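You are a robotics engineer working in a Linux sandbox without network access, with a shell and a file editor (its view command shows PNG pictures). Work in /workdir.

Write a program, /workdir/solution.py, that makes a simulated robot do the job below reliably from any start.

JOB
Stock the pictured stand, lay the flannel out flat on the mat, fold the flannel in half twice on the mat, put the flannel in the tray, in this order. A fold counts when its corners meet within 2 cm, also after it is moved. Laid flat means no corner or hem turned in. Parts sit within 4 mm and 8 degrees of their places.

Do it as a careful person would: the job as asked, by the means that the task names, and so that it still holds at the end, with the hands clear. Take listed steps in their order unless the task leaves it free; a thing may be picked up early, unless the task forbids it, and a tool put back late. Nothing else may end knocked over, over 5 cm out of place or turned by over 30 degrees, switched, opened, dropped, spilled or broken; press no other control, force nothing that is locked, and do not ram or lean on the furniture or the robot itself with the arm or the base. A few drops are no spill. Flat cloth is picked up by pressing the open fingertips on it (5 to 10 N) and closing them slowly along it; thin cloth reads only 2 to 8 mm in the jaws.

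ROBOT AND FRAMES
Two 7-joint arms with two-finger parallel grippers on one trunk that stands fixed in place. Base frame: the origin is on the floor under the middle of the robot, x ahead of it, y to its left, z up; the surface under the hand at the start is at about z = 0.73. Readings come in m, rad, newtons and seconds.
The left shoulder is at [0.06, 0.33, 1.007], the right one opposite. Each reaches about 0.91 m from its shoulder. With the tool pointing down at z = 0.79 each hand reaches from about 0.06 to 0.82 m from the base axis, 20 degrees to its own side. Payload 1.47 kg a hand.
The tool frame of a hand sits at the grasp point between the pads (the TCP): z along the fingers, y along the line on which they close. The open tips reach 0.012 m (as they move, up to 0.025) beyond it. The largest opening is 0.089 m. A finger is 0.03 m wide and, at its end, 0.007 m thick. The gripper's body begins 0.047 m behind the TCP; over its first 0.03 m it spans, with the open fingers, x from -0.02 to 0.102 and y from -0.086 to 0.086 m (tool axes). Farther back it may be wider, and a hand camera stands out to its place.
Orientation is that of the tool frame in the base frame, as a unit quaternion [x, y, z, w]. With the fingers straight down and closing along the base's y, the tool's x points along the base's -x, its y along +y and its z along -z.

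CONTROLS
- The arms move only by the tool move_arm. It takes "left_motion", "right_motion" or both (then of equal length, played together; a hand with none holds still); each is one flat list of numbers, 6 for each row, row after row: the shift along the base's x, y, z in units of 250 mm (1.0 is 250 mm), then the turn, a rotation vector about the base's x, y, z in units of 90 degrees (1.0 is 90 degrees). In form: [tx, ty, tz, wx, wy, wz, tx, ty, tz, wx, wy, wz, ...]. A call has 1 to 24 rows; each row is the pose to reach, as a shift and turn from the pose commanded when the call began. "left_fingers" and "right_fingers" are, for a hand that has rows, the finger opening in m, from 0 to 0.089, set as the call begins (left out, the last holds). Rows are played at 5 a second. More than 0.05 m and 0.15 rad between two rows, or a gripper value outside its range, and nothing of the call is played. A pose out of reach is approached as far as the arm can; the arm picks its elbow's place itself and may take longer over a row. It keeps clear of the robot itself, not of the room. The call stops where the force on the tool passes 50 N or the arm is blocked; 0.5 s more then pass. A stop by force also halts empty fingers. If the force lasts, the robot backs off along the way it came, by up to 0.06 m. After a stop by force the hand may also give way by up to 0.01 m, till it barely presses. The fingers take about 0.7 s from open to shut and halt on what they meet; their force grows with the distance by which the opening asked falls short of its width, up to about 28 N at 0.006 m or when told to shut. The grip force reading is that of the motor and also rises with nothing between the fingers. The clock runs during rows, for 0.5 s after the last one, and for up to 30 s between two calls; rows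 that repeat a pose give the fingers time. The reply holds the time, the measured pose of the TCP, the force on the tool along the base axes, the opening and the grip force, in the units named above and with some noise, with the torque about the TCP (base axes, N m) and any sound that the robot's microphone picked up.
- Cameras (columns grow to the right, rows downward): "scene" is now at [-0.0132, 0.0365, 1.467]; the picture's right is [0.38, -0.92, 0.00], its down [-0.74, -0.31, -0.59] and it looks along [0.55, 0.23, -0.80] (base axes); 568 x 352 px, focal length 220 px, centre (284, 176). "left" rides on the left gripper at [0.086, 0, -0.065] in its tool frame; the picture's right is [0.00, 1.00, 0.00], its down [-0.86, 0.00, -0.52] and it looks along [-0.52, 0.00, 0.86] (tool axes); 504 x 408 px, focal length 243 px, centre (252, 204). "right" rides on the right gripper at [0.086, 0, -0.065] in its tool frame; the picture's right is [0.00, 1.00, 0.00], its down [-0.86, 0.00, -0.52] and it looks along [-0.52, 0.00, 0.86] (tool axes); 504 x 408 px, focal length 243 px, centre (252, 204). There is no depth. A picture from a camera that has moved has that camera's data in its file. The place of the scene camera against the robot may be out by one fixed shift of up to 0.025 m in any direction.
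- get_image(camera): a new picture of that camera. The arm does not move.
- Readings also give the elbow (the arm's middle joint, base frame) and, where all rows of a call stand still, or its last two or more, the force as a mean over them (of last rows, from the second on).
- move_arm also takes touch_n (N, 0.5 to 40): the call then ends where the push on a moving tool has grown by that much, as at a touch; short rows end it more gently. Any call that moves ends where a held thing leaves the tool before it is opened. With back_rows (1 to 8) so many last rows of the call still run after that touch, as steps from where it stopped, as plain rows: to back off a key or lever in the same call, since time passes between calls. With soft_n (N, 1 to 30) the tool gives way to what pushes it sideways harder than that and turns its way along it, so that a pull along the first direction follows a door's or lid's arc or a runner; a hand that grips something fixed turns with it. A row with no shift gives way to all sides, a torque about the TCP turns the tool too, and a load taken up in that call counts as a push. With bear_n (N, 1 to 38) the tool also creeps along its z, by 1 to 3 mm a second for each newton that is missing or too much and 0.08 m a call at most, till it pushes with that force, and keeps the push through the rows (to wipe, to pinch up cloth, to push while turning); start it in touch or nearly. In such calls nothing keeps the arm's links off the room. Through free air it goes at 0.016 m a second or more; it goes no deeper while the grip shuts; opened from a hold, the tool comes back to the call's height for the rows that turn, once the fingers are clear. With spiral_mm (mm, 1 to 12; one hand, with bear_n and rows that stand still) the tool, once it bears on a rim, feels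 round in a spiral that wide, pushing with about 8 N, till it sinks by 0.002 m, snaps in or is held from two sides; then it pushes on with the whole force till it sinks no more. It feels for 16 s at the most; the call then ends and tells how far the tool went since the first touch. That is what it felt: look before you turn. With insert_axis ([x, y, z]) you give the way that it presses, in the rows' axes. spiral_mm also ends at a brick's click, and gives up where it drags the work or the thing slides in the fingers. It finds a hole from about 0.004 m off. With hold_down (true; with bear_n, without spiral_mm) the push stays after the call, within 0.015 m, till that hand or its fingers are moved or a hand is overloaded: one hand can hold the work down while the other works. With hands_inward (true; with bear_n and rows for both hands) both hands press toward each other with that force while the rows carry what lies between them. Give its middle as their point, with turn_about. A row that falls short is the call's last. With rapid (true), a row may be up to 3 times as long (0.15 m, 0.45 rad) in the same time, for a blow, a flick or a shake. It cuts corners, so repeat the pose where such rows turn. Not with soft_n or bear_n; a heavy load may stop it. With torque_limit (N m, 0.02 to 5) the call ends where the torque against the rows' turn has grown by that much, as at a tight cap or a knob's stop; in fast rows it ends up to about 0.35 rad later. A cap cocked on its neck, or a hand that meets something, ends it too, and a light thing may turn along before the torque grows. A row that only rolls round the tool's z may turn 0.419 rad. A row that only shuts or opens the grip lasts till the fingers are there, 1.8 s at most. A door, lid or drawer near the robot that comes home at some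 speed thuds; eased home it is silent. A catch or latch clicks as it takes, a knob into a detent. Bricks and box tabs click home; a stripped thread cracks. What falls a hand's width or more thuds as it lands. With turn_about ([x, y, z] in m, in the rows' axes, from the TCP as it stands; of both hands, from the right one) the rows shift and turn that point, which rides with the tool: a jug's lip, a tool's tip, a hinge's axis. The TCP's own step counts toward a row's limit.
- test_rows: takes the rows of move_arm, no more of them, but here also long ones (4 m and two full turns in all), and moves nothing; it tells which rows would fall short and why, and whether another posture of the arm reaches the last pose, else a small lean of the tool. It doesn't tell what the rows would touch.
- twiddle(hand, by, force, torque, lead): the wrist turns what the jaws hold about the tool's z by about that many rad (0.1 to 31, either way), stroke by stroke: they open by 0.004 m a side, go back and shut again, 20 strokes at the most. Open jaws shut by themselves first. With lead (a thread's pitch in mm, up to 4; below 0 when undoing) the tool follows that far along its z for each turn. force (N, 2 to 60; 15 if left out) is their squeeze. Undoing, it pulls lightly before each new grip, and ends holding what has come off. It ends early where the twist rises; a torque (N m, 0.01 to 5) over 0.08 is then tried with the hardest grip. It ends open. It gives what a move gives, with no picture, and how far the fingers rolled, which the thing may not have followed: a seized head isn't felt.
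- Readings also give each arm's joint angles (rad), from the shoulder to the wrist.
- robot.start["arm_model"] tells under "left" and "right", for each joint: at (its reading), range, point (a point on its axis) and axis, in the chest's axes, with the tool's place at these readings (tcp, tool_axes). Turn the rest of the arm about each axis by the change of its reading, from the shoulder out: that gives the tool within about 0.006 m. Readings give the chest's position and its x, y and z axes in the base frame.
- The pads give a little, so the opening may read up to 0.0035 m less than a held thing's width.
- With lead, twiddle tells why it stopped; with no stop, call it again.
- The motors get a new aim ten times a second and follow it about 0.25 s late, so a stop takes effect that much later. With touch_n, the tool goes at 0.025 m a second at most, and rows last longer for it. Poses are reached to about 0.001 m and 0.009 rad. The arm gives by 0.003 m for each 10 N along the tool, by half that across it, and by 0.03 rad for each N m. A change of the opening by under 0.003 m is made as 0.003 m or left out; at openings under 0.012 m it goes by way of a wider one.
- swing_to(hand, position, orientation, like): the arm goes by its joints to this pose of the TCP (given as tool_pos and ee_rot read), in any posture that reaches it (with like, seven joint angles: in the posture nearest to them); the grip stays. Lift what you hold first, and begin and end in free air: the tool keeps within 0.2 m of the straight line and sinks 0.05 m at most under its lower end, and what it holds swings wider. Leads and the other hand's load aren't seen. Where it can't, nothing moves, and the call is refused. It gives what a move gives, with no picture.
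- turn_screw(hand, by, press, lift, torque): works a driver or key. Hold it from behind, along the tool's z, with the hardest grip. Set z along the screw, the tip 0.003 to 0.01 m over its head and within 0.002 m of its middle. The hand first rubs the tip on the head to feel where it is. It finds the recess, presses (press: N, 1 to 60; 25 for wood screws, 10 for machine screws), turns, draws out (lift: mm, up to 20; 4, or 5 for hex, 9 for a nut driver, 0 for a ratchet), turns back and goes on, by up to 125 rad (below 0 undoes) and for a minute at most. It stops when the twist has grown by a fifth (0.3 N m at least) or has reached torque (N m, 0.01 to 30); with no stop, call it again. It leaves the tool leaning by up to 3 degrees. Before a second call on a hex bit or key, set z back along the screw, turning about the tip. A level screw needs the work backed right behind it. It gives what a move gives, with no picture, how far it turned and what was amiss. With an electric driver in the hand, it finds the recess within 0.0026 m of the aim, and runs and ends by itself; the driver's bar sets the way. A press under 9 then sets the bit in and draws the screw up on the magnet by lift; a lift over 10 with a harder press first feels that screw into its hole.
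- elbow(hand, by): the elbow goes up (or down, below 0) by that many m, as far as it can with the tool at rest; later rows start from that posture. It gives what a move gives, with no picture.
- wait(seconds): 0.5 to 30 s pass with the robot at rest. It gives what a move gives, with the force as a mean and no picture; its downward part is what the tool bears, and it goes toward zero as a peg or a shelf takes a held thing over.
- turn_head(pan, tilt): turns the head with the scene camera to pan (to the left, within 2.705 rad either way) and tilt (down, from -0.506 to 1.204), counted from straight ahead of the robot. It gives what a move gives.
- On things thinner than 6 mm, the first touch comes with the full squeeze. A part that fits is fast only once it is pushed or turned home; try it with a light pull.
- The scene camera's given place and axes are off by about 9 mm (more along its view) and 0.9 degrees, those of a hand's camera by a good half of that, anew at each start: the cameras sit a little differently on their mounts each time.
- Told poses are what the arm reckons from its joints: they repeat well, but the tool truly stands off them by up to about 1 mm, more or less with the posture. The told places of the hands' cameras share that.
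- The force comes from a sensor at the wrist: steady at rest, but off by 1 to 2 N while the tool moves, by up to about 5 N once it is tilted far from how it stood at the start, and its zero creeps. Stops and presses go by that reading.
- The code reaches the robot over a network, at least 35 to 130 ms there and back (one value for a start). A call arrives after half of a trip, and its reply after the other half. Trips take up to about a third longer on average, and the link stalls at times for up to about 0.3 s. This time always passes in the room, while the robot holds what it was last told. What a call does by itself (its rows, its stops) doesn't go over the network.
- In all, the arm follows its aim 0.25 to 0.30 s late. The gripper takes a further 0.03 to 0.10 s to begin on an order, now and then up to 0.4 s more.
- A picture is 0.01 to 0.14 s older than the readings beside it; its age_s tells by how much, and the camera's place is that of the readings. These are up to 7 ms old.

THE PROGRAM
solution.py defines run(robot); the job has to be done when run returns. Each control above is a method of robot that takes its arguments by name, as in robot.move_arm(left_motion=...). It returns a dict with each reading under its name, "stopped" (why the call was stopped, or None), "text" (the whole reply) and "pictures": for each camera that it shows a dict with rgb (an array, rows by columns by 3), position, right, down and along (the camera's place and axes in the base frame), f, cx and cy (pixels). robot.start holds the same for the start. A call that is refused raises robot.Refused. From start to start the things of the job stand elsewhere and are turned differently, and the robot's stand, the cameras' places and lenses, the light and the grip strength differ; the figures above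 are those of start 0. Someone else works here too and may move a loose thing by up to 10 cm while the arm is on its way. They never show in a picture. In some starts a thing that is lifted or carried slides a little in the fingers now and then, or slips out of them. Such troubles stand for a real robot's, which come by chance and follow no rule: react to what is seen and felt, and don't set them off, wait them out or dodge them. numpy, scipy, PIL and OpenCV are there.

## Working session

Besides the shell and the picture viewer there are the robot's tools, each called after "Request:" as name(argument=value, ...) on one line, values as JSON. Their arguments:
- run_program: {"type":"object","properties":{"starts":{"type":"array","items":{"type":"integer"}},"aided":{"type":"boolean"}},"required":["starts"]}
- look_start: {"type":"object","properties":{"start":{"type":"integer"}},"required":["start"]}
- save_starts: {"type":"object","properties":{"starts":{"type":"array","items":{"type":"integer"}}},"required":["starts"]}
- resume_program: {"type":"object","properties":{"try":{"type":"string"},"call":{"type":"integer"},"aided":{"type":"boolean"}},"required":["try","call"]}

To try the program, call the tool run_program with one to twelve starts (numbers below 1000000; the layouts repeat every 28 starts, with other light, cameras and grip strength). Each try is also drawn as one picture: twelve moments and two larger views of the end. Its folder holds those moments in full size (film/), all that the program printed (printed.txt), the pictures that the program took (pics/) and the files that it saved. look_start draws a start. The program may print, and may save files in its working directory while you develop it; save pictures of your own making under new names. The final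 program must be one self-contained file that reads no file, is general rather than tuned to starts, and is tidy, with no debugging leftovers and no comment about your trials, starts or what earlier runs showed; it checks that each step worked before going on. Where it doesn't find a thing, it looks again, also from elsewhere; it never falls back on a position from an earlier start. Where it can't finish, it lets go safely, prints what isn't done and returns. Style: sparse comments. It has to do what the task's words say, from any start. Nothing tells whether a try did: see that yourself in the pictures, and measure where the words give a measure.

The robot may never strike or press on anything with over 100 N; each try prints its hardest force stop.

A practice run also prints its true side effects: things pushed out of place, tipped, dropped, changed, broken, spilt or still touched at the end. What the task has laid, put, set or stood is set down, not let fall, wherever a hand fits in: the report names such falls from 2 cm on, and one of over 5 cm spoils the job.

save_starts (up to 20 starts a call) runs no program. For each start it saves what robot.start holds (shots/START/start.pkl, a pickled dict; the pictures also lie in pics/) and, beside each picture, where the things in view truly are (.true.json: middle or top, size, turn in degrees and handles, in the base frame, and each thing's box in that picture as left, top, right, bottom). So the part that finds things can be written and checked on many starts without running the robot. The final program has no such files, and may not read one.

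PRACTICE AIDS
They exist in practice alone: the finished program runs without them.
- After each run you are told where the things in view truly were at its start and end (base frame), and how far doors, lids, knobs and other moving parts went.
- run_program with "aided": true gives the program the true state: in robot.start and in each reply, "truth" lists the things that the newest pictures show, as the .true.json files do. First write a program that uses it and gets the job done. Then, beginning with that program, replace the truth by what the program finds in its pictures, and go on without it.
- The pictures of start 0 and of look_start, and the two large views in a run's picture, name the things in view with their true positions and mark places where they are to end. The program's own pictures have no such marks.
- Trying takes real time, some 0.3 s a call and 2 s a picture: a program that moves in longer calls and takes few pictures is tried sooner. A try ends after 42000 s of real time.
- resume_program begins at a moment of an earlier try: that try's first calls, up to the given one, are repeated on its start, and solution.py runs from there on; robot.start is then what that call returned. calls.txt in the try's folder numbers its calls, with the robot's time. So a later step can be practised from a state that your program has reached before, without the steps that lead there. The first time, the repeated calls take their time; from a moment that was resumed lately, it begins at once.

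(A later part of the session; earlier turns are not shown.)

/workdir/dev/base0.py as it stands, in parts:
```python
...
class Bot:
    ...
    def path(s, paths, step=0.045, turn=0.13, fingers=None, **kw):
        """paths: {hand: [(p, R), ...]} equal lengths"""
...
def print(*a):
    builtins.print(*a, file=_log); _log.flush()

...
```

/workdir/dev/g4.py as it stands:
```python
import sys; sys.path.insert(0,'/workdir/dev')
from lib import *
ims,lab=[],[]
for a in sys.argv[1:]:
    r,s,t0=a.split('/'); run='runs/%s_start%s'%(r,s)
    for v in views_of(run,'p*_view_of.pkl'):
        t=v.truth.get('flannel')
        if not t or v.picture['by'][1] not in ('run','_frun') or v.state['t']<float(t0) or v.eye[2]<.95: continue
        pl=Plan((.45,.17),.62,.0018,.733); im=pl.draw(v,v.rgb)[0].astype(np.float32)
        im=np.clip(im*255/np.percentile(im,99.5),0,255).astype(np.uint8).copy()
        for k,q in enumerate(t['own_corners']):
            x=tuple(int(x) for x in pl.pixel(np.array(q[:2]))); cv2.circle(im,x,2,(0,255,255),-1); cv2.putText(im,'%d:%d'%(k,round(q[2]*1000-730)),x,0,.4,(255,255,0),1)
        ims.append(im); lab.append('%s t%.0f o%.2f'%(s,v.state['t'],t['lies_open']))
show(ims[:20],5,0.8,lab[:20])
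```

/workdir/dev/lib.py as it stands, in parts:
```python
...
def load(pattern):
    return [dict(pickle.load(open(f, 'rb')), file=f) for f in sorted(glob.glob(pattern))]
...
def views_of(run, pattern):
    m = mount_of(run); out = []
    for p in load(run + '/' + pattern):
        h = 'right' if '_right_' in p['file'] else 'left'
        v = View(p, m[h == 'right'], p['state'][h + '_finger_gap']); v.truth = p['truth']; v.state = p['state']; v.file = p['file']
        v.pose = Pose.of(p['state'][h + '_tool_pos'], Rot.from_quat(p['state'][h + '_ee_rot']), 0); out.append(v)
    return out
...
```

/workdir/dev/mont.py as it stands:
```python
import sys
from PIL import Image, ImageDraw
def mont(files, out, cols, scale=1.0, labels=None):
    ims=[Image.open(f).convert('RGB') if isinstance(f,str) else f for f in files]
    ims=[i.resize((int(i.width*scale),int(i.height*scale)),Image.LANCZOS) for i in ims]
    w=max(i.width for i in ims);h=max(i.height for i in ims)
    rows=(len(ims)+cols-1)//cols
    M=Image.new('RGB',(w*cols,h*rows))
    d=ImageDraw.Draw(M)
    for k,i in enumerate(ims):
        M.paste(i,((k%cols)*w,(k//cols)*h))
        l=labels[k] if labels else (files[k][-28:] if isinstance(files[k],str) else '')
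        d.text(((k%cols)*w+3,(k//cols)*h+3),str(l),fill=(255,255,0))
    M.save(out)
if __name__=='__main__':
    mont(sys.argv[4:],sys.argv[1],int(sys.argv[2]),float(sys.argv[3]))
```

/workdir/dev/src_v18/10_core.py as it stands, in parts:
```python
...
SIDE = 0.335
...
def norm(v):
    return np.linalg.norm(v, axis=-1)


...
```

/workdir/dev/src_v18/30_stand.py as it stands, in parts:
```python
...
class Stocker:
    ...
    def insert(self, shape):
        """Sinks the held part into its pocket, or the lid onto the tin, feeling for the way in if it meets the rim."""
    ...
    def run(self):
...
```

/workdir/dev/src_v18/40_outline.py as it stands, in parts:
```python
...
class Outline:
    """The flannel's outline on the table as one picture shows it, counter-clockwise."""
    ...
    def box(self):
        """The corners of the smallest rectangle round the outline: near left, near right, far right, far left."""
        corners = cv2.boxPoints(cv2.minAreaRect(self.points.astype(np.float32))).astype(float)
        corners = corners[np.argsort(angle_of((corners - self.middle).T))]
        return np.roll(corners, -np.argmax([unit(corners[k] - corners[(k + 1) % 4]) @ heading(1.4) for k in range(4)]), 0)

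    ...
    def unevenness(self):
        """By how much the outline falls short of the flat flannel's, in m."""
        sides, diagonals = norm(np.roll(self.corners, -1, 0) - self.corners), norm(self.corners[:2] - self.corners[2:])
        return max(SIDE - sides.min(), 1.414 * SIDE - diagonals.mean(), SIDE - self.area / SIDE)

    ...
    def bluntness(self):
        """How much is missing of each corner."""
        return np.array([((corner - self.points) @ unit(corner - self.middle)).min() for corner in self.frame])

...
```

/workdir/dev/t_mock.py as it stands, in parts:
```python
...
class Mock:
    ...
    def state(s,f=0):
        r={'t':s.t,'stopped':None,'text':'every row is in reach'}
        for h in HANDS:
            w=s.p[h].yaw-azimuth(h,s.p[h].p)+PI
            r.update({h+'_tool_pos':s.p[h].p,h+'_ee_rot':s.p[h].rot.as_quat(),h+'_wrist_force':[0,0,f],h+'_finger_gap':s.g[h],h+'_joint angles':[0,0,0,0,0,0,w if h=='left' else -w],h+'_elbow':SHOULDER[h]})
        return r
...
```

View /workdir/view/a.png

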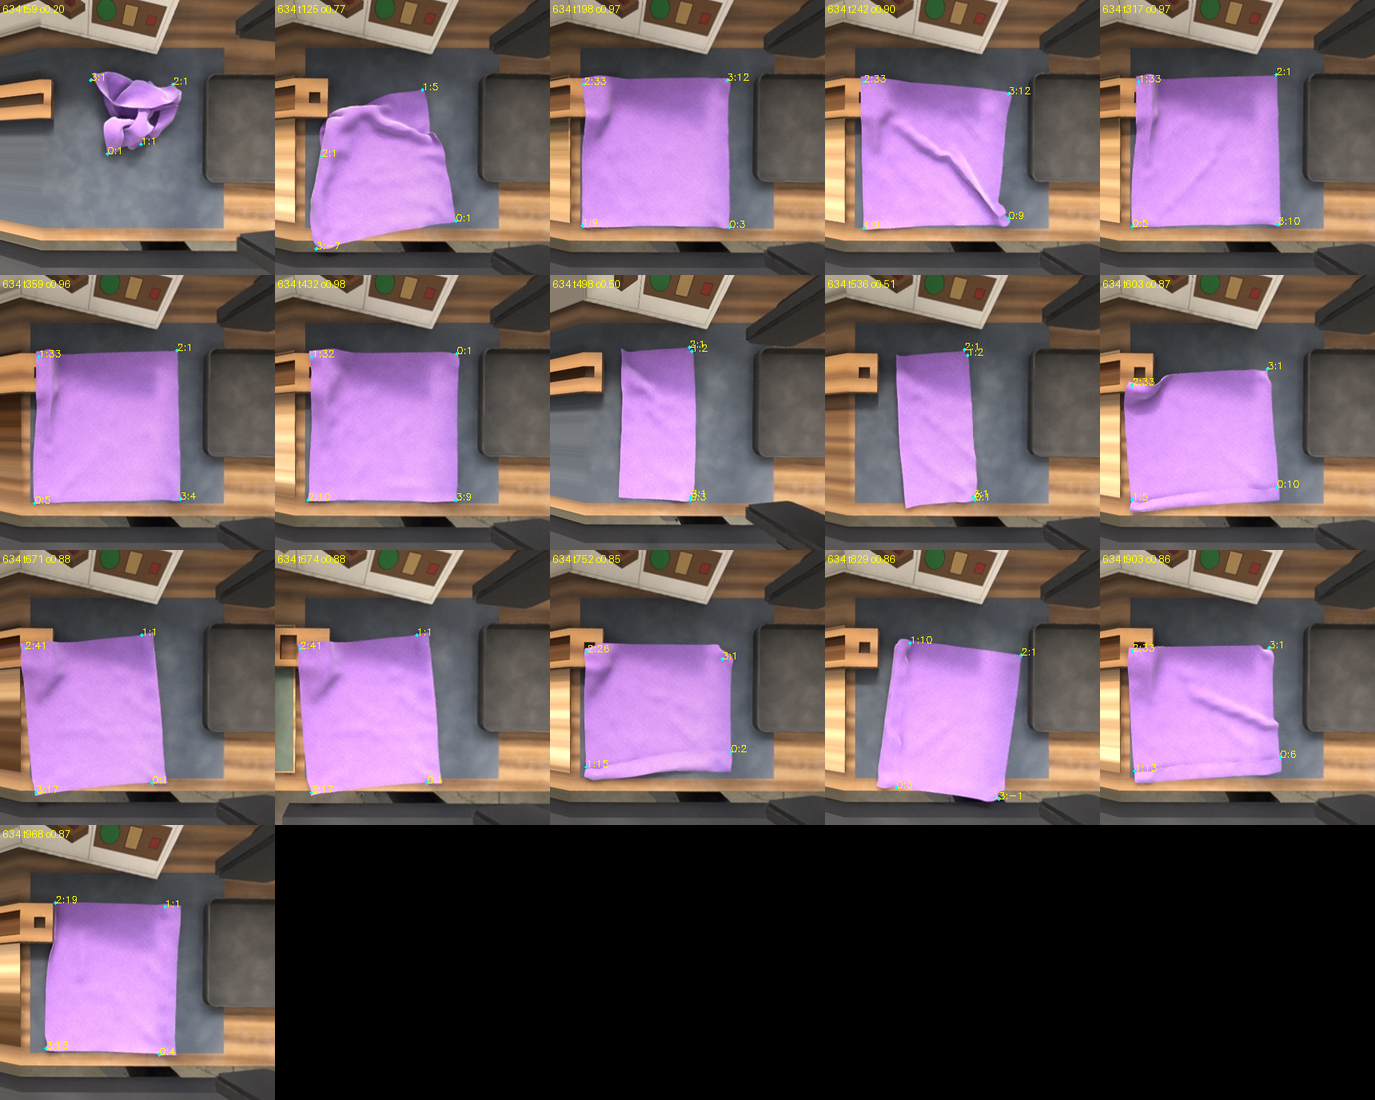

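```bash
cd /workdir && awk '$1>=72 && $1<=87' runs/084_start642/trace.txt | cut -c1-260; echo; awk '$1>=186 && $1<=208' runs/084_start635/trace.txt | cut -c1-330
```

```text
72 can_play<travel<hover test_rows  ['every row is in reach']
73 travel<hover<take_tip move_arm t=102.6 {'left_fingers': 0.044} | l [0.5246, 0.3517, 0.8149] F[0.53, 0.18, -0.5] g0.0436/0.1 J[-1.1, 0.4, 1.1, 2.2, -0.6, 0.8, 1.4] 
74 take_tip<take_hem<spread get_image left 
75 press<take_tip<take_hem move_arm t=104.5 {} | l [0.5271, 0.3513, 0.7609] F[0.1, 0.0, 0.3] g0.0436/0.1 J[-0.9, 0.6, 0.9, 2.2, -0.7, 0.6, 1.5] 
76 <genexpr><bear<press move_arm t=106.4 {'bear_n': 6} | l [0.5282, 0.3507, 0.7544] F[-0.19, -0.19, 3.73] g0.0444/0.7 J[-0.9, 0.6, 0.9, 2.2, -0.7, 0.6, 1.5] 
77 close<take_tip<take_hem move_arm t=107.2 {'left_fingers': 0.036, 'bear_n': 6} | l [0.5317, 0.3489, 0.7553] F[0.0, -0.4, 6.1] g0.034/1.1 J[-0.9, 0.6, 0.9, 2.2, -0.7, 0.6, 1.5] 
78 close<take_tip<take_hem move_arm t=108.0 {'left_fingers': 0.027999999999999997, 'bear_n': 6} | l [0.5351, 0.3471, 0.7557] F[-0.5, 0.4, 7.5] g0.0268/1.0 J[-0.9, 0.6, 0.9, 2.2, -0.7, 0.6, 1.5] 
79 close<take_tip<take_hem move_arm t=109.3 {'left_fingers': 0.019999999999999997, 'bear_n': 6} | l [0.5382, 0.3455, 0.7559] F[-1.4, 0.6, 6.9] g0.0188/1.1 J[-0.9, 0.6, 0.8, 2.2, -0.7, 0.6, 1.5] 
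80 close<take_tip<take_hem move_arm t=110.6 {'left_fingers': 0.012, 'bear_n': 6} | l [0.5418, 0.3439, 0.7567] F[-2.6, 1.0, 8.9] g0.0116/2.4 J[-0.9, 0.6, 0.8, 2.2, -0.7, 0.7, 1.5] 
81 close<take_tip<take_hem move_arm t=111.7 {'left_fingers': 0.0} | l [0.5429, 0.3434, 0.7571] F[-0.79, 0.31, 7.92] g0.0068/18.3 J[-0.9, 0.6, 0.8, 2.2, -0.7, 0.7, 1.5] 
82 close<take_tip<take_hem move_arm t=113.1 {} | l [0.5429, 0.3423, 0.7735] F[-0.1, 0.1, -0.1] g0.004/9.7 J[-0.9, 0.6, 0.9, 2.2, -0.7, 0.7, 1.5] 
83 carry<drag<take_hem move_arm t=114.5 {} | l [0.5663, 0.3707, 0.7914] F[0.1, -0.7, 0.7] g0.004/9.3 J[-0.8, 0.6, 0.8, 2.0, -0.7, 0.9, 1.6] 
84 can_play<travel<hover test_rows  ['every row is in reach']
85 travel<hover<take_tip move_arm t=118.1 {'right_fingers': 0.044} | r [0.4151, 0.2286, 0.8165] F[0.56, 0.38, -0.04] g0.0436/0.1 J[0.9, 0.8, 0.2, 1.3, -0.2, 1.1, 0.1] 
86 take_tip<take_hem<spread get_image right 
87 press<take_tip<take_hem move_arm t=120.0 {} | r [0.415, 0.2287, 0.76] F[0.7, 0.4, 0.7] g0.044/0.3 J[0.9, 0.9, 0.2, 1.3, -0.2, 0.9, 0.1] 

186 can_play<travel<hover test_rows  ['every row is in reach']
187 travel<hover<take_tip move_arm t=309.1 {'left_fingers': 0.044} | l [0.3685, 0.5221, 0.8254] F[0.32, 0.44, -0.37] g0.0439/0.1 J[-0.4, -0.1, -0.2, 2.6, -0.0, 0.6, 0.9] 
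188 take_tip<take_hem<spread get_image left 
189 press<take_tip<take_hem move_arm t=311.1 {} | l [0.3681, 0.5223, 0.7707] F[0.0, 0.2, 0.1] g0.0439/0.0 J[-0.4, 0.1, -0.2, 2.7, 0.1, 0.4, 0.9] 
190 <genexpr><bear<press move_arm t=313.2 {'bear_n': 6} | l [0.3686, 0.522, 0.7639] F[-0.96, -0.77, 4.43] g0.0446/1.6 J[-0.4, 0.1, -0.2, 2.6, 0.1, 0.4, 0.9] 
191 close<take_tip<take_hem move_arm t=314.6 {'left_fingers': 0.036, 'bear_n': 6} | l [0.3702, 0.5224, 0.7649] F[-4.9, 0.4, 8.8] g0.0371/3.0 J[-0.4, 0.1, -0.2, 2.6, 0.1, 0.4, 0.9] 
192 close<take_tip<take_hem move_arm t=316.0 {'left_fingers': 0.027999999999999997, 'bear_n': 6} | l [0.3766, 0.5214, 0.7654] F[-1.3, 0.4, 5.7] g0.0284/0.4 J[-0.4, 0.1, -0.2, 2.6, 0.1, 0.4, 0.9] 
193 close<take_tip<take_hem move_arm t=317.5 {'left_fingers': 0.019999999999999997, 'bear_n': 6} | l [0.3811, 0.5216, 0.7658] F[-0.5, 2.6, 3.9] g0.0194/0.2 J[-0.4, 0.1, -0.2, 2.6, 0.1, 0.4, 0.9] 
194 close<take_tip<take_hem move_arm t=318.3 {'left_fingers': 0.012, 'bear_n': 6} | l [0.3856, 0.5205, 0.7652] F[-0.1, 1.0, 4.6] g0.0094/0.1 J[-0.4, 0.1, -0.2, 2.6, 0.1, 0.4, 0.9] 
195 close<take_tip<take_hem move_arm t=324.0 {'left_fingers': 0.0} | l [0.3832, 0.521, 0.7649] F[-4.37, 0.49, 6.71] g0.0029/9.2 J[-0.4, 0.1, -0.2, 2.6, 0.1, 0.4, 0.9] 
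196 close<take_tip<take_hem move_arm t=325.5 {} | l [0.382, 0.5211, 0.7829] F[0.2, 0.1, -0.1] g0.0025/8.9 J[-0.4, 0.1, -0.2, 2.6, 0.0, 0.5, 0.9] 
197 carry<lay<spread move_arm t=329.4 {} | l [0.5203, 0.4892, 1.0964] F[0.05, 0.15, 0.08] g0.0025/9.9 J[-0.3, 0.0, -0.1, 1.6, 0.0, 1.5, 1.2] | r [0.5128, 0.1831, 1.1011] F[-0.41, 0.74, -0.15] g0.0079/18.2 J[0.9, 0.6, 0.0, 0.9, -0.2, 1.4, -0.6] 
198 carry<lay<spread move_arm t=330.6 {'touch_n': 4} | l [0.5199, 0.4992, 1.096] F[0.0, 0.0, 0.0] g0.0025/9.8 J[-0.3, 0.0, -0.1, 1.6, 0.0, 1.5, 1.2] | r [0.5121, 0.1767, 1.1023] F[-0.5, 1.1, -0.5] g0.0079/17.9 J[0.9, 0.6, 0.0, 1.0, -0.2, 1.3, -0.6] 
199 carry<lay<spread move_arm t=333.8 {} | l [0.6679, 0.4957, 1.0644] F[0.29, -0.06, 0.01] g0.0025/9.4 J[-0.2, 0.5, -0.1, 1.1, 0.1, 1.4, 1.3] | r [0.6562, 0.1761, 1.0712] F[-1.15, 1.66, -1.24] g0.0036/7.5 J[0.8, 0.7, -0.0, 0.9, -0.3, 0.9, -0.7] 
200 carry<lay<spread move_arm t=339.3 {} | l [0.2918, 0.4961, 0.7652] F[0.16, 0.08, -0.13] g0.0025/9.2 J[-0.4, -0.1, -0.2, 2.8, -0.2, 0.5, 1.1] | r [0.2887, 0.1807, 0.7639] F[0.17, 0.61, 0.64] g0.0032/6.4 J[1.0, 0.6, 0.1, 1.9, -0.1, 0.7, -0.3] 
201 release<lay<spread move_arm t=340.7 {'left_fingers': 0.028, 'right_fingers': 0.028} | l [0.2915, 0.4966, 0.7661] F[-0.85, 0.32, 1.85] g0.0277/0.1 J[-0.4, -0.1, -0.2, 2.8, -0.2, 0.5, 1.1] | r [0.2886, 0.1806, 0.7639] F[0.09, 0.3, 0.58] g0.0281/0.1 J[1.0, 0.6, 0.1, 1.9, -0.1, 0.7, -0.3] 
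202 carry<release<lay move_arm t=344.2 {} | l [0.2293, 0.5052, 0.7602] F[0.1, 0.3, 0.0] g0.0277/0.0 J[-0.6, -0.2, -0.3, 3.0, -0.2, 0.3, 0.9] | r [0.229, 0.1714, 0.7598] F[-0.1, 0.5, 0.5] g0.0281/0.4 J[1.1, 0.5, 0.1, 2.0, -0.1, 0.6, -0.2] 
203 carry<release<lay move_arm t=346.1 {} | l [0.2176, 0.5055, 0.8157] F[0.2, 0.5, -0.2] g0.0277/0.1 J[-0.7, -0.6, -0.2, 3.0, -0.2, 0.7, 0.9] | r [0.2165, 0.1714, 0.814] F[0.0, 0.5, 0.7] g0.0281/0.2 J[1.1, 0.4, 0.2, 2.0, -0.1, 0.8, -0.2] 
204 can_play<travel<park test_rows  ['every row is in reach']
205 travel<park<run move_arm t=349.7 {} | r [0.3303, -0.1705, 0.9496] F[0.09, -0.05, 0.64] g0.0281/0.0 J[0.7, -0.5, -0.2, 2.6, -0.1, 1.1, -0.9] 
206 can_play<travel<view_of test_rows  ['every row is in reach']
207 travel<view_of<run move_arm t=352.9 {'left_fingers': 0.089} | l [0.4222, 0.3157, 1.0701] F[0.07, 0.47, 0.22] g0.0889/0.0 J[-0.4, -0.4, 0.4, 2.1, -0.0, 1.4, 1.6] 
208 view_of<run get_image left 
```

```bash
cd /workdir && grep -n "def \|^class " src/30_stand.py; sed -n '/def clear_stand\|def make_room\|def shift_stand\|def run/,/^$/p' src/30_stand.py | head -120
```

```text
8:def grasps(thing):
31:def gripped(thing, pose):
41:def twins(thing):
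48:def carrying(held, target):
55:def slant_between(a, b):
59:class Stocker:
62:    def __init__(self, bench):
68:    def note_stand(self, stand):
73:    def seat(self, shape):
81:    def close_views(self, place, height):
86:    def search(self, shape, views, middle, size):
94:    def look_round(self, shape, place, attempt):
101:    def inspect(self, shape):
116:    def in_hand(self, view):
132:    def check_stand(self, view):
142:    def sits(self, shape, views):
153:    def strain(self, pose, width, shape, play):
163:    def placing(self, held, width, targets, start, most_lean):
177:    def rate(self, thing, targets, most_lean):
190:    def plan(self, thing):
202:    def free_places(self, shape, near):
210:    def halfway_places(self, upright):
218:    def firm_place(self, stand):
237:    def in_the_way(self, stand):
240:    def is_firm(self, stand, margin=0.0):
247:    def holds(self):
253:    def take(self, thing, views, grasp):
282:    def release(self):
290:    def lower(self, pose, past):
295:    def set_down(self, targets):
310:    def let_go(self):
315:    def aim_at(self, shape):
318:    def hover(self, shape):
334:    def line_up(self, shape, depth):
350:    def insert(self, shape):
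375:    def press_lid(self):
394:    def steady_stand(self):
405:    def stock(self, shape):
429:    def run(self):
    def run(self):
        self.steady_stand()
        for _ in range(4):
            for shape in PARTS:
                if shape not in self.seated and (shape is not LID or TIN in self.seated):
                    self.stock(shape)
            views = self.inspect(STAND)[1]
            self.seated = {shape: part for shape, part in self.seated.items() if shape is TIN or self.sits(shape, views)}
            if len(self.seated) == len(PARTS):
                return
        raise Trouble("it lacks the " + " and the ".join(shape.name for shape in PARTS if shape not in self.seated))
```

```bash
cd /workdir && sed -n 200,245p src/30_stand.py; sed -n 392,441p src/30_stand.py
```

```text
        return grasp, places

    def free_places(self, shape, near):
        """A part upright in all turns on the most open spot of the board."""
        board = self.bench[BOARD]
        spots = board.point(grid(np.arange(-0.12, 0.121, 0.01), np.arange(-0.06, 0.061, 0.01), [0.005 + shape.size[2] / 2]))
        room = np.min([thing.distance(spots) for other, thing in self.bench.things.items() if other not in (shape, BOARD, MAT)], 0)
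        spot = spots[np.argmax(np.minimum(room, 0.07) - 0.1 * norm(spots - near))]
        return [twin for yaw in ([0] if shape.form == "disc" else np.arange(4) * PI / 8) for twin in twins(Thing(shape, spot, turned(yaw)))]

    def halfway_places(self, upright):
        """The ways of laying a part on its side from which it can most easily be stood up on one of these places."""
        shape, spot = upright[0].shape, upright[0].p
        falls = [Rot.from_rotvec(PI / 2 * axis) for axis in np.eye(3)[:2 if shape is BLOCK else 1]]
        places = [settled(shape, turned(yaw) * fall, spot, BOARD_TOP) for yaw in np.arange(12) * PI / 6 for fall in falls]
        costs = [self.rate(place, upright, 1.0)[0] for place in places]
        return [twin for place, cost in zip(places, costs) if cost < min(costs) + 1.5 for twin in twins(place)]

    def firm_place(self, stand):
        """The nearest place off the mat where the board bears the stand under all its pockets; None if it had best stay."""
        bench, board, options = self.bench, self.bench[BOARD], []
        for x, y, turn in grid(np.arange(-0.13, 0.131, 0.01), np.arange(-0.07, 0.071, 0.01), np.arange(-1.6, 1.61, 0.2)):
            place = Thing(STAND, vec(board.point([x, y, 0])[:2], BOARD_TOP + STAND.size[2] / 2), turned(stand.yaw + turn))
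            shift = norm((place.p - stand.p)[:2])
            options.append((shift + 0.06 * abs(turn) + 0.04 * (shift > 0.046 or abs(turn) > 0.5), place))
        best = (self.in_the_way(stand) - 0.04 if self.is_firm(stand) else np.inf, None)
        for cost, place in sorted(options, key=lambda option: option[0]):
            if cost > best[0]:
                break
            if self.is_firm(place, 0.004):
                hull = place.hull()
                room = min(bench[shape].distance(hull).min() for shape in PARTS)
                cost += 3 * max(0, 0.035 - room) + self.in_the_way(place)
                if room > 0.008 and cost < best[0] and self.rate(stand, [place], 0.45)[1]:
                    best = (cost, place)
        return best[1]

    def in_the_way(self, stand):
        return 6 * max(0, self.bench[MAT].inset(stand.hull()).max() - 0.012)

    def is_firm(self, stand, margin=0.0):
        feet = stand.point([(-0.08, -0.015, 0), (-0.08, 0.015, 0), (0.08, -0.01, 0), (0.08, 0.01, 0)])
        borne = self.bench[BOARD].inset(feet).min() > margin or stand.p[2] < BOARD_TOP + 0.004
        return stand.tilt < 0.03 and borne and norm((feet - SHOULDER["left"])[:, :2]).max() < 0.67 - 2 * margin

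    # ---- handling
        return "snap" in rig.sounds or -0.0045 < height < -0.002 and self.sits(LID, self.inspect(STAND)[1])

    def steady_stand(self):
        """A stand that hangs over the board's edge would rock or be in the flannel's way, so it is set further onto the board."""
        for _ in range(4):
            stand, views = self.inspect(STAND)
            place = self.firm_place(stand)
            if place is None:
                return
            dbg("moving stand", place.p - stand.p, place.yaw - stand.yaw)
            if self.take(stand, views, self.rate(stand, [place], 0.45)[1]):
                self.set_down([place])

    def stock(self, shape):
        """Tries to put a part into its place. One that cannot be gripped is looked for anew and left till others are out of the way."""
        for _ in range(6):
            self.bench.unwind("left")
            thing, views = self.inspect(shape)
            grasp, places = self.plan(thing)
            if grasp is None:
                other = self.look_round(shape, thing.p, 1)
                self.bench.note(other if other.score > 0.3 else thing)
                return
            dbg("grasp", shape.name, not places, grasp.pose.p, grasp.pose.yaw, grasp.pose.lean, grasp.width, grasp.cost)
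            if not self.take(thing, views, grasp):
                continue
            if places:
                self.set_down(places)
                continue
            self.rig.sounds = ""
            if self.insert(shape):
                if shape is not LID or self.press_lid():
                    return
                del self.seated[LID]
            self.let_go()
            self.inspect(STAND)

    def run(self):
        self.steady_stand()
        for _ in range(4):
            for shape in PARTS:
                if shape not in self.seated and (shape is not LID or TIN in self.seated):
                    self.stock(shape)
            views = self.inspect(STAND)[1]
            self.seated = {shape: part for shape, part in self.seated.items() if shape is TIN or self.sits(shape, views)}
            if len(self.seated) == len(PARTS):
                return
        raise Trouble("it lacks the " + " and the ".join(shape.name for shape in PARTS if shape not in self.seated))
```

```bash
cd /workdir && sed -i 's/pl=Plan((.45,.17),.62,.0018,.733)/pl=Plan((.45,float(os.environ.get("Y",.17))),.62,.0018,.733)/; s/^from lib import \*/from lib import *\nimport os/' dev/g4.py && Y=.3 python3 dev/g4.py 084/635/0 && cp view/a.png view/b.png && python3 dev/g4.py 084/622/0
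```

```text
(no output)
```

View /workdir/view/b.png

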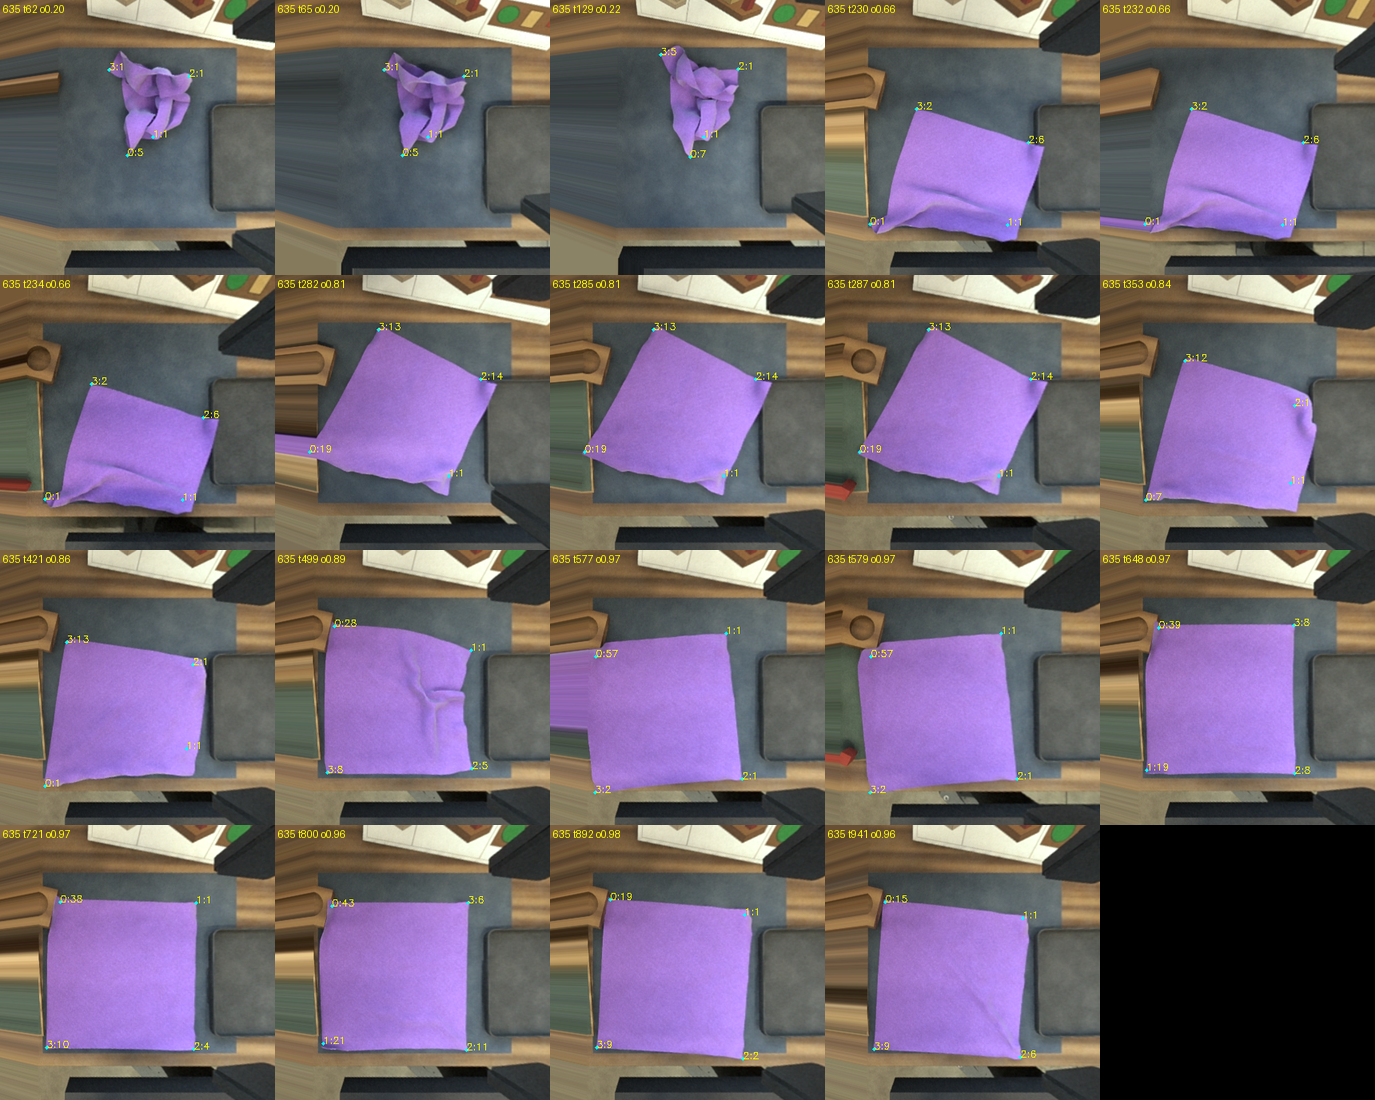

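View /workdir/view/a.png

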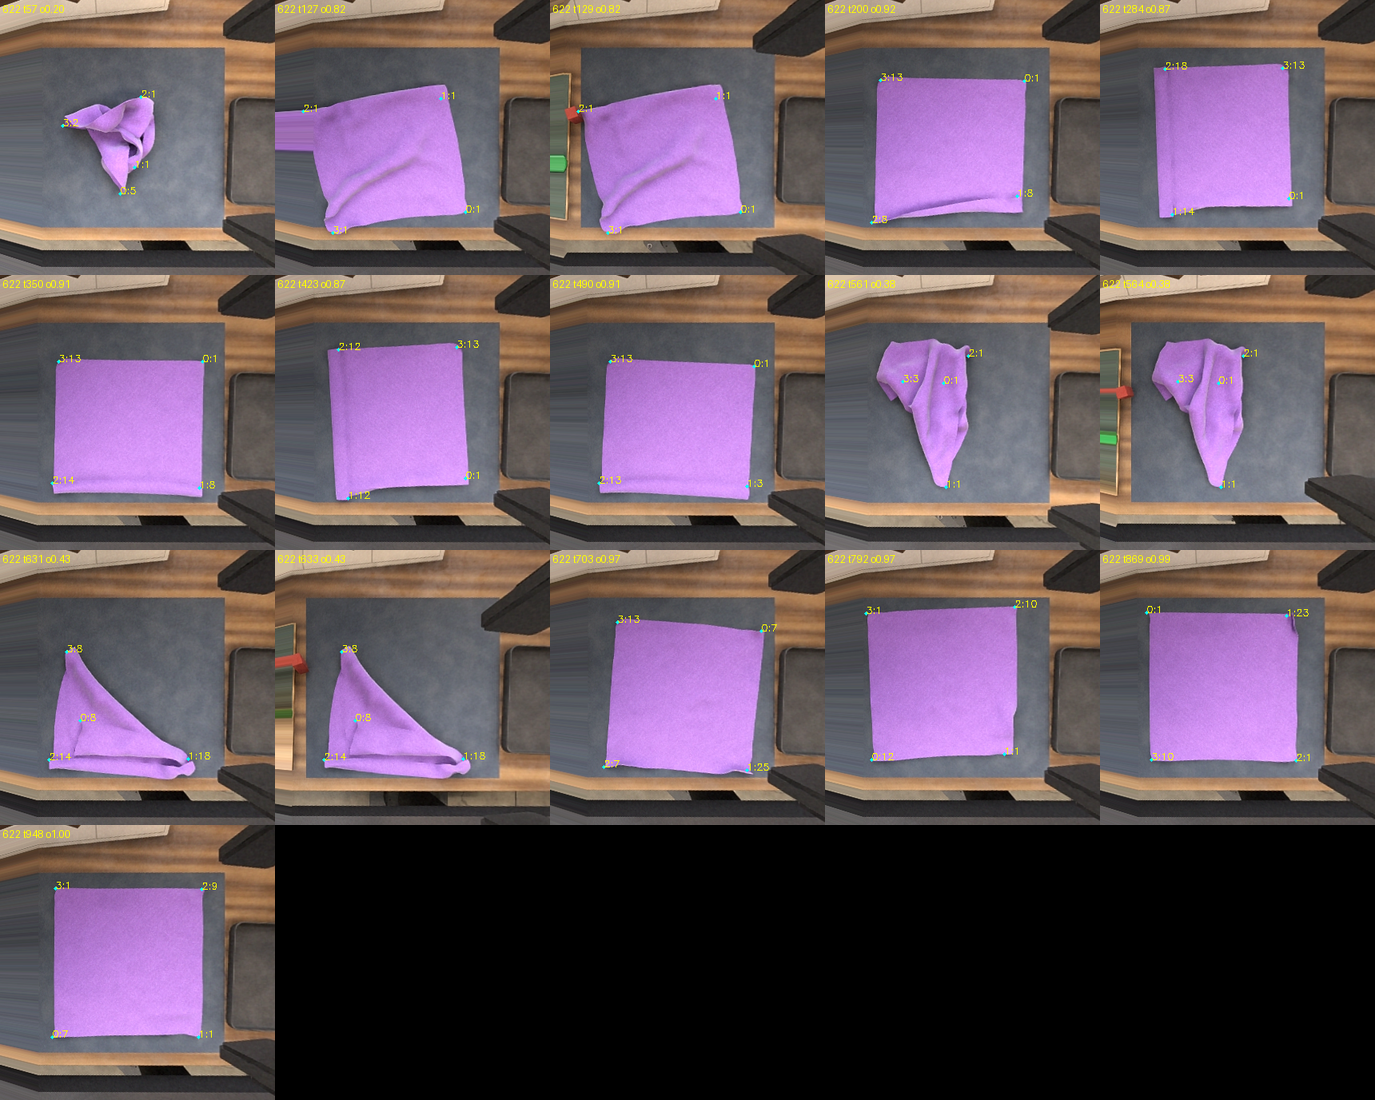

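```bash
cd /workdir && cat dev/h1.py; cat > dev/k1.py <<'EOF'
import sys; sys.path.insert(0,'/workdir/dev')
from lib import *
from multiprocessing import Pool
def one(run):
    out=[]
    try: vs=views_of(run,'p*_view_of.pkl')
    except Exception as e: return out
    for v in vs:
        t=v.truth.get('flannel')
        if not t or v.picture['by'][1] not in ('run','_frun','look') or v.eye[2]<.95: continue
        c=np.array(t['own_corners']); o=Outline(v,c[:,:2].mean(0),.9,.002)
        if not o.whole: continue
        order=[int(np.argmax(c@w)) for w in ([1,1,0],[-1,1,0],[-1,-1,0],[1,-1,0])]
        try: fr=o.frame; sh=(norm(fr[0]-fr[2])-norm(fr[1]-fr[3]))/1.414; bl=o.bluntness(); un=o.unevenness()
        except Exception: continue
        out.append(dict(run=run[5:],t=v.state['t'],file=v.file,c=c,order=order,area=o.area/SIDE**2,open=t['lies_open'],sh=sh,bl=bl,un=un,size=o.size,box=o.box,frame=fr))
    return out
runs=[r for r in sorted(glob.glob('runs/0[678]*_start*')) if r[5:8] in ('062','069','072','078','081','083','084')]
with Pool(6) as p: res=sum(p.map(one,runs),[])
pickle.dump(res,open('dev/k1.pkl','wb')); print(len(res))
EOF
time python3 dev/k1.py
```

```text
import glob, re
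for r in ('062','072','078','081','083'):
    for d in sorted(glob.glob('/workdir/runs/%s_*' % r)):
        L = open(d + '/printed.txt').read().splitlines()
        for i, l in enumerate(L):
            if l.startswith('fold2') and i > 1 and L[i-1].startswith('fold1'):
                n = 0; seq = []
                for k in range(i-2, -1, -1):
                    if not L[k].startswith('flat'): break
                    m = re.match(r'flat (TOP )?(\S+)', L[k]); seq.insert(0, m.group(2)[3:] or '-')
                flat = re.sub(r'^flat (TOP )?\S+ (g\S+ )*', '', L[i-2]); flat = re.sub(r' o\S+| >.*', '', flat)
                f1 = re.sub(r'^fold1 g\S+ | >.*| z\S+', '', L[i-1])
                g = ' '.join(re.findall(r'g[\d.]+', l.split('hang')[0])); A = re.findall(r'A\d+ x\S+', l)
                nxt = L[i+1] if i + 1 < len(L) and L[i+1].split()[0] in ('stow', 'tight') else ''
                print(r, d[-3:], ','.join(seq)[-17:].rjust(17), '|', flat.ljust(48), '|', f1.ljust(42), '|', g.ljust(9), (A[0] if A else '').ljust(20), '|', nxt[:1], ' '.join(re.findall(r'g[\d.]+,\S+|A\d+', nxt)[:1] + re.findall(r'A\d+', nxt)))
1096
real	0m51.692s
user	1m30.084s
sys	0m9.205s
```

```bash
cd /workdir && cat > dev/k2.py <<'EOF'
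import pickle,numpy as np,itertools
R=pickle.load(open('/workdir/dev/k1.pkl','rb'))
for run,g in itertools.groupby(R,key=lambda r:r['run']):
    g=sorted(g,key=lambda r:r['t']); s=[]; last=None
    for r in g:
        if last is not None and np.abs(r['c']-last).max()<.002: continue
        last=r['c']
        if r['area']>.8 and len(set(r['order']))==4:
            par=1 if r['order'][0]%2==0 else -1
            s.append('%s%+.0f%s'%('G' if par>0 else 'b',1000*r['sh']*par,'' if r['area']>.95 else '~'))
        else: s.append('.' if not .45<r['area']<.55 else 'S')
    print(run[:3],run[-3:],' '.join(s))
EOF
python3 dev/k2.py
```

```text
062 448 . . b-12 G-8 S . .
062 449 . . G-2 S . .
062 450 . G-14 b-3 G-10 G-8 b-8 S . .
062 451 . . b-6 G-15~ b-9 G-2 b-10~ G-6~ b-11~ G-25~ b-4~
062 452 . G-16~ b-2 b-2 G+6~ G-19 b-3 b-7 S . .
062 453 . G-15 b-3 G-8 S . .
062 455 . G-8~ b-8 G-7 b-9 G-12 b-10 G-4 b-11 G-6 b-6
062 460 . . b-4 S . .
062 462 . . G-3 S . .
062 467 . . . G-11 G-8 G-8 G-10 G-3 G-5 G-5 G-6 G-10
062 470 . G-11 b+2 G-1 G-1 b-2 b-4 G-5 b-11 b-32~
062 473 . G-8 b-14 G+2 G+0 b-1 G+9 G-1 G-2 S .
069 479 . G-23~ G-2 G-1 b-3 G-1~ b-1~ G-2~
069 482 . G+18~ b-10~ G-5 b-15 G-3 S . . . . . .
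069 483 . G+1~ b-8 S . .
069 484 . G-22~ G-12 b-8 S . . . . .
069 485 . G+5~ G-4 S . . . . . .
069 486 . . G-8 G-7 G-4 S .
069 489 . G-4 b-10 S .
069 491 . G+1~ b-12 G-5 b-3 G-4 b-3 G-4
069 495 . S . b+5 S . . . .
069 497 . G+6~ b-7~ b-4~ G-1 S . . . . . .
069 498 . G-11 b-1 S . . . . .
069 503 . . . . . . b-5~ G-5 S . . . . .
072 504 . G-20~ b-7 b-6 S . .
072 506 . G-14 b-4 b-5 S . .
072 507 . G-16~ G+0 S . . .
072 511 . G-3 S S b+2~ b+0~ G-8 b+2 . b-22~ b-8 b+0 G-1 G+2
072 513 . G-1 b-8 S . .
072 515 . . G-24~ b+0~ b-1~ G+1 G-2 G-3 G-2 G-2 S . . . .
072 518 . . G-2 b-5 G-2 S . . . .
072 519 . G-11~ b-6 b-4 b-7 S . .
072 523 . . . . G-8~ G-1~ G-1~ G-2~ G-2~ G+0~ G+0 S . . .
072 526 . G-9 b-2 G-7 b-3 S . .
072 529 . G-2~ G-2 b-6 S . . . . . . . . . .
072 531 . . b-17~ G-8 S . . .
078 533 . G+16~ G-10 b-3 G-1 b+1 b+3 b-1 b-1 b-2 b-1
078 536 . G-4 G-2 G+1 G-1 G-2 S . . . . S G+5~
078 537 . G-12 b-2~ G-8 S . . .
078 540 . . G-14~ b-7~ G-4 b-8 S . . . . . .
078 541 . S b-7 b-5 b-6~ b-5~ G-2~ b-5 S S G+10~ b-8 b-4
078 544 . . b-22~ G-2 b-7 S G-7~ b-8 S . . .
078 545 . G-11 b-3 b-3 b-3 S . . . . . .
078 546 . . G-28~ b-8 G-5 S . . . . . G-6~ b-2
078 548 . . G+7 b+4 G+7 G+6 b-10 G+5 G+0~ G+5 b-21~ b-15
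078 551 . . . . S G-5 b-12 b-11 b-10 b-10 b-9 b-10 b-11
078 554 . G-10 b-8 b-6 S S S b+12~ G+21 b-3 G+4
078 557 . G+38~ G+8~ b-10 G-3 b-2 S . . . S S S
081 560 . . b-5 b-7 S . .
081 563 . G-28~ b-6 b-5 b-5 b-4 b-7 b-2 S . .
081 566 . G+13~ b-6~ G-7 b-6 S . . . . . . . b-22~ G-23~ b-19~ b-8~
081 567 . G-12~ G-7~ b-3 S . S S . S . G-25~ G-7 b-3 b-1 S
081 570 . . G+7 G-3 S . . .
081 577 . G-11 b-3 b-4 S . . . S b+3~ G-23~ G+8 S b-0 b-1
081 578 . G-40~ b+1~ G-5 b-2 S . .
081 580 . G-4~ G-2 b+1 S . .
081 581 . G+7~ G-2 S . .
081 583 . G-14 b-6 S . . b-27~ G+2 S . . G-6 b+4 G+2 S . .
081 584 . . . G-9 b-7 S . .
081 586 . G-20~ b-4 b-9 S S G-3~ b-6 S . .
083 589 . G+44~ G-4 S S b-0~ G-0 S . .
083 590 . G-12 b-1 S . . . . b-8~ G+5 b-0 b-1 S S G-5~ b-2 S . . b-10 G-2
083 592 . . b-9 b-0~ b+1 G-4 G-1 S . . . b-4 b-2 S G-2~ b-2 S S G-3~ b-4 S S
083 593 . G-11 b-1 b-8 S . . . . . . . . S b+4 G-6 S . . . G+21~ b-2 b-5 G-4
083 597 . G-1~ G-3 b-2 S S b+13~ G+0 S . . S S . . . . . G-15~ G-10~ b-9~
083 599 . . G+32~ G-15~ b-6 G-9 G-3 G-2 G-6 G-0 G-2 S . . . . . G+1~ b-5 b-10 G-6 G-8
083 601 . G-10 b-3 b-2 G-5 S . . . . . . . G-6 b-5 b-13 G-3 S . . . G+4~
083 603 . G+15~ b-8~ b-8~ G-1 S . . . . . . . b+27~ G-1 b-9 S b+2 G-5~ G-36~ G-9
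083 607 . . . G-7 b-18~ b+7 b-6 b-3 b-23~ b+5 b+4 b+1 b+1 b-1 b-24~ b-19~ b-2 S . . . . .
083 610 . G-13 b-4 b-6 S S G-3~ b-7 G-1 b-2 G-0 b-3 b-0 b-2 G-8 b+1 b-2 b+1 G-7 G+8 b-4 G+1
083 613 . G-1~ G+1 b-1 S . S . S b-3~ b-1~ b+10~ b-3~ b+25~ b+6~ G+2~ . b+5~ b-1~ b+6~ G+19~ b-2~
083 615 . . b-17~ . . b-4 G-3 G-3 G-9 b-2 S . . . . . . . G-6 b-3
084 616 . . b-10 G-4 G-7 S . b+1~ G-7 S . .
084 618 . G-12 b-2 b-4 S . G+1~ b-2 G-1 S . . . .
084 620 . . b-3 G-8 b-4 b-11 b-7 S . G-4~ b-9 b-7 b-6
084 621 . G-14 b-4 b-5 S . . . . .
084 622 . G-4~ b-15~ G+6~ b+1~ G+5~ b-1~ . . b-4 b-14 G-2 b-5
084 624 . . b+19~ b-9~ G-10 b-3 b-2 b-2 S . S . b-8 b-2
084 633 . G-7 b-4 S G-3~ b-4 S . .
084 634 . . G+2 G-8~ b-9 b-7 b+2 S S G+8~ G+3~ G+10~ b+4~ G-9~ G+13~
084 635 . . . b-41~ b-13~ b-33~ G-21~ G-0 G+3 G-0 G+8 G-4 G-6
084 637 . . . b+1 G-3 b-1 b-5 G+0 S . b+3~ G-1 S
084 640 . . . . G+4~ b-5 S . G-15~ b-2 S . S
084 642 . . G+0~ b-3 b-2 G-9 b-4 S . . . .
```

```bash
cd /workdir && cat > dev/k3.py <<'EOF'
import pickle,numpy as np,itertools,collections
from numpy.linalg import norm
R=pickle.load(open('/workdir/dev/k1.pkl','rb'))
NAME='near right far left'.split()
def state(r):
    if not(.78<r['area']<.955 and len(set(r['order']))==4): return None
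    if r['area']*.335**2/np.prod(r['size'])<.91: return None
    o=r['order']; ids=[o[1],o[2],o[3],o[0]]; c=r['c'][ids]; box=r['box']
    ins=[]
    for s in range(4):
        a,b=box[s],box[(s+1)%4]; n=np.array([-(b-a)[1],(b-a)[0]])/norm(b-a)
        ins.append([(c[s,:2]-a)@n,(c[(s+1)%4,:2]-a)@n])
    ins=np.array(ins); axis=0 if r['size'][1]<r['size'][0] else 1
    s=axis+2*int(ins[axis+2].sum()>ins[axis].sum())
    return s,ids,ins[s],c[[s,(s+1)%4],2]-.73
T=collections.defaultdict(list)
for run,g in itertools.groupby(R,key=lambda r:r['run']):
    g=sorted(g,key=lambda r:r['t']); u=[]
    for r in g:
        if u and np.abs(r['c']-u[-1]['c']).max()<.002: continue
        u.append(r)
    for k,(a,b) in enumerate(zip(u,u[1:])):
        st=state(a)
        if not st or b['t']-a['t']<55 or len(set(b['order']))<4: continue
        s,ids,ins,z=st; L,Rr=b['order'][1:3]
        if (ids.index(L)-ids.index(Rr))%4 not in(1,3): continue
        flip=(ids.index(Rr)-ids.index(L))%4==3; side=ids.index(Rr) if flip else ids.index(L)
        rel={0:'same',2:'opposite'}.get((side-s)%4,'adjacent')
        kind='flap' if ins.min()>.007 else 'half' if ins.max()>.014 else 'pleat'
        prev='S' if k and .4<u[k-1]['area']<.6 else ''
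        T[kind,rel,flip].append('%s@%d:%s%s%d,%d/z%d,%d>%.2f'%(run[-3:],a['t'],prev,NAME[s][0],*(1000*ins),*(1000*z),b['area']))
for k in sorted(T):
    ok=sum(float(x.split('>')[1])>.955 for x in T[k]); print(k,'%d/%d'%(ok,len(T[k]))); print('    ',' '.join(T[k]))
EOF
python3 dev/k3.py
```

```text
('flap', 'adjacent', False) 0/4
     566@1176:n32,104/z20,2>0.83 613@1599:n37,24/z4,23>0.86 622@350:n25,20/z14,8>0.88 634@752:n27,61/z15,2>0.87
('flap', 'adjacent', True) 3/10
     523@965:n15,9/z18,13>1.01 533@128:f36,71/z1,2>0.98 541@353:n20,23/z7,3>0.92 581@294:f16,29/z7,1>1.00 597@1591:n50,28/z8,14>0.88 613@964:Sn62,30/z2,29>0.90 613@1104:n35,38/z3,11>0.88 613@1224:n48,38/z3,6>0.89 634@603:Sn26,31/z5,10>0.91 634@903:n26,39/z13,6>0.88
('flap', 'opposite', False) 2/3
     484@175:f38,59/z1,1>1.00 531@467:r104,47/z1,1>1.01 597@1661:r35,35/z2,1>0.93
('flap', 'opposite', True) 31/36
     451@544:n32,31/z2,16>0.94 451@757:n93,14/z2,19>0.94 479@476:n19,34/z3,4>0.86 479@548:n23,38/z12,3>0.87 482@226:n47,54/z7,8>1.01 485@216:l41,18/z1,1>1.00 497@344:n21,33/z8,7>1.02 511@689:n26,24/z7,5>0.99 515@619:n26,24/z6,31>1.00 537@205:n26,35/z4,3>1.03 540@299:n31,60/z3,5>1.00 541@490:n33,32/z1,4>1.00 544@520:Sn33,34/z3,6>1.01 546@766:n32,30/z11,11>1.02 548@748:l26,13/z33,1>0.98 566@475:n54,43/z3,13>1.00 577@934:Sn33,36/z8,10>0.94 578@414:n20,35/z4,20>1.02 586@694:Sn34,32/z6,7>1.01 589@681:Sn34,41/z17,5>1.03 590@1324:Sn33,31/z3,24>1.02 592@1243:Sn31,33/z26,3>1.01 592@1508:Sn34,37/z7,3>1.02 597@392:l15,15/z1,1>1.02 597@731:Sn55,8/z1,11>1.02 599@483:n53,20/z2,1>1.01 603@546:n25,24/z3,31>1.02 610@894:Sn33,14/z7,27>1.01 615@706:n90,62/z1,1>1.00 616@513:n32,33/z3,14>1.01 618@505:n32,11/z5,17>1.02 620@713:n37,26/z9,4>1.01 624@266:n20,62/z7,18>1.00 633@435:Sn37,34/z13,10>1.02 637@806:n32,33/z7,3>1.03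 640@639:n42,24/z8,14>1.02
('flap', 'same', False) 1/19
     497@282:n22,34/z7,10>0.91 511@622:Sn35,33/z6,16>0.92 515@562:n25,32/z3,8>0.91 523@649:Sn48,17/z8,24>0.89 523@716:n18,20/z25,9>0.91 523@774:n20,21/z25,11>0.91 523@836:n15,23/z26,14>0.91 523@898:n34,20/z26,12>0.91 541@419:r36,34/z6,3>0.90 566@1253:l34,96/z25,3>0.87 592@464:n19,28/z4,13>0.99 603@474:n31,22/z3,32>0.90 613@1295:r15,31/z1,1>0.87 613@1683:l55,34/z3,13>0.91 615@585:r96,50/z1,1>0.78 622@284:l27,32/z18,14>0.91 622@422:l27,29/z12,12>0.91 624@197:Sn34,42/z5,21>0.88 634@829:l34,49/z10,3>0.88
('flap', 'same', True) 0/6
     451@613:f17,18/z1,1>0.85 451@682:f15,47/z1,1>0.91 613@1033:r33,31/z1,1>0.82 613@1165:r32,40/z2,1>0.86 622@129:f37,10/z1,1>0.93 634@673:r36,29/z1,1>0.87
('half', 'adjacent', False) 1/2
     548@597:r4,25/z1,8>0.99 622@199:n0,68/z8,8>0.88
('half', 'adjacent', True) 3/3
     503@485:r19,5/z1,10>1.00 529@356:f3,20/z6,11>1.01 544@230:l31,0/z1,0>1.01
('half', 'opposite', False) 1/1
     577@1009:f53,1/z11,1>1.00
('half', 'opposite', True) 2/2
     557@212:n6,27/z17,5>1.00 607@486:l22,0/z9,8>0.97
('half', 'same', False) 1/1
     607@764:n1,32/z6,20>0.99
('half', 'same', True) 1/1
     567@434:f32,0/z11,1>1.02
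```

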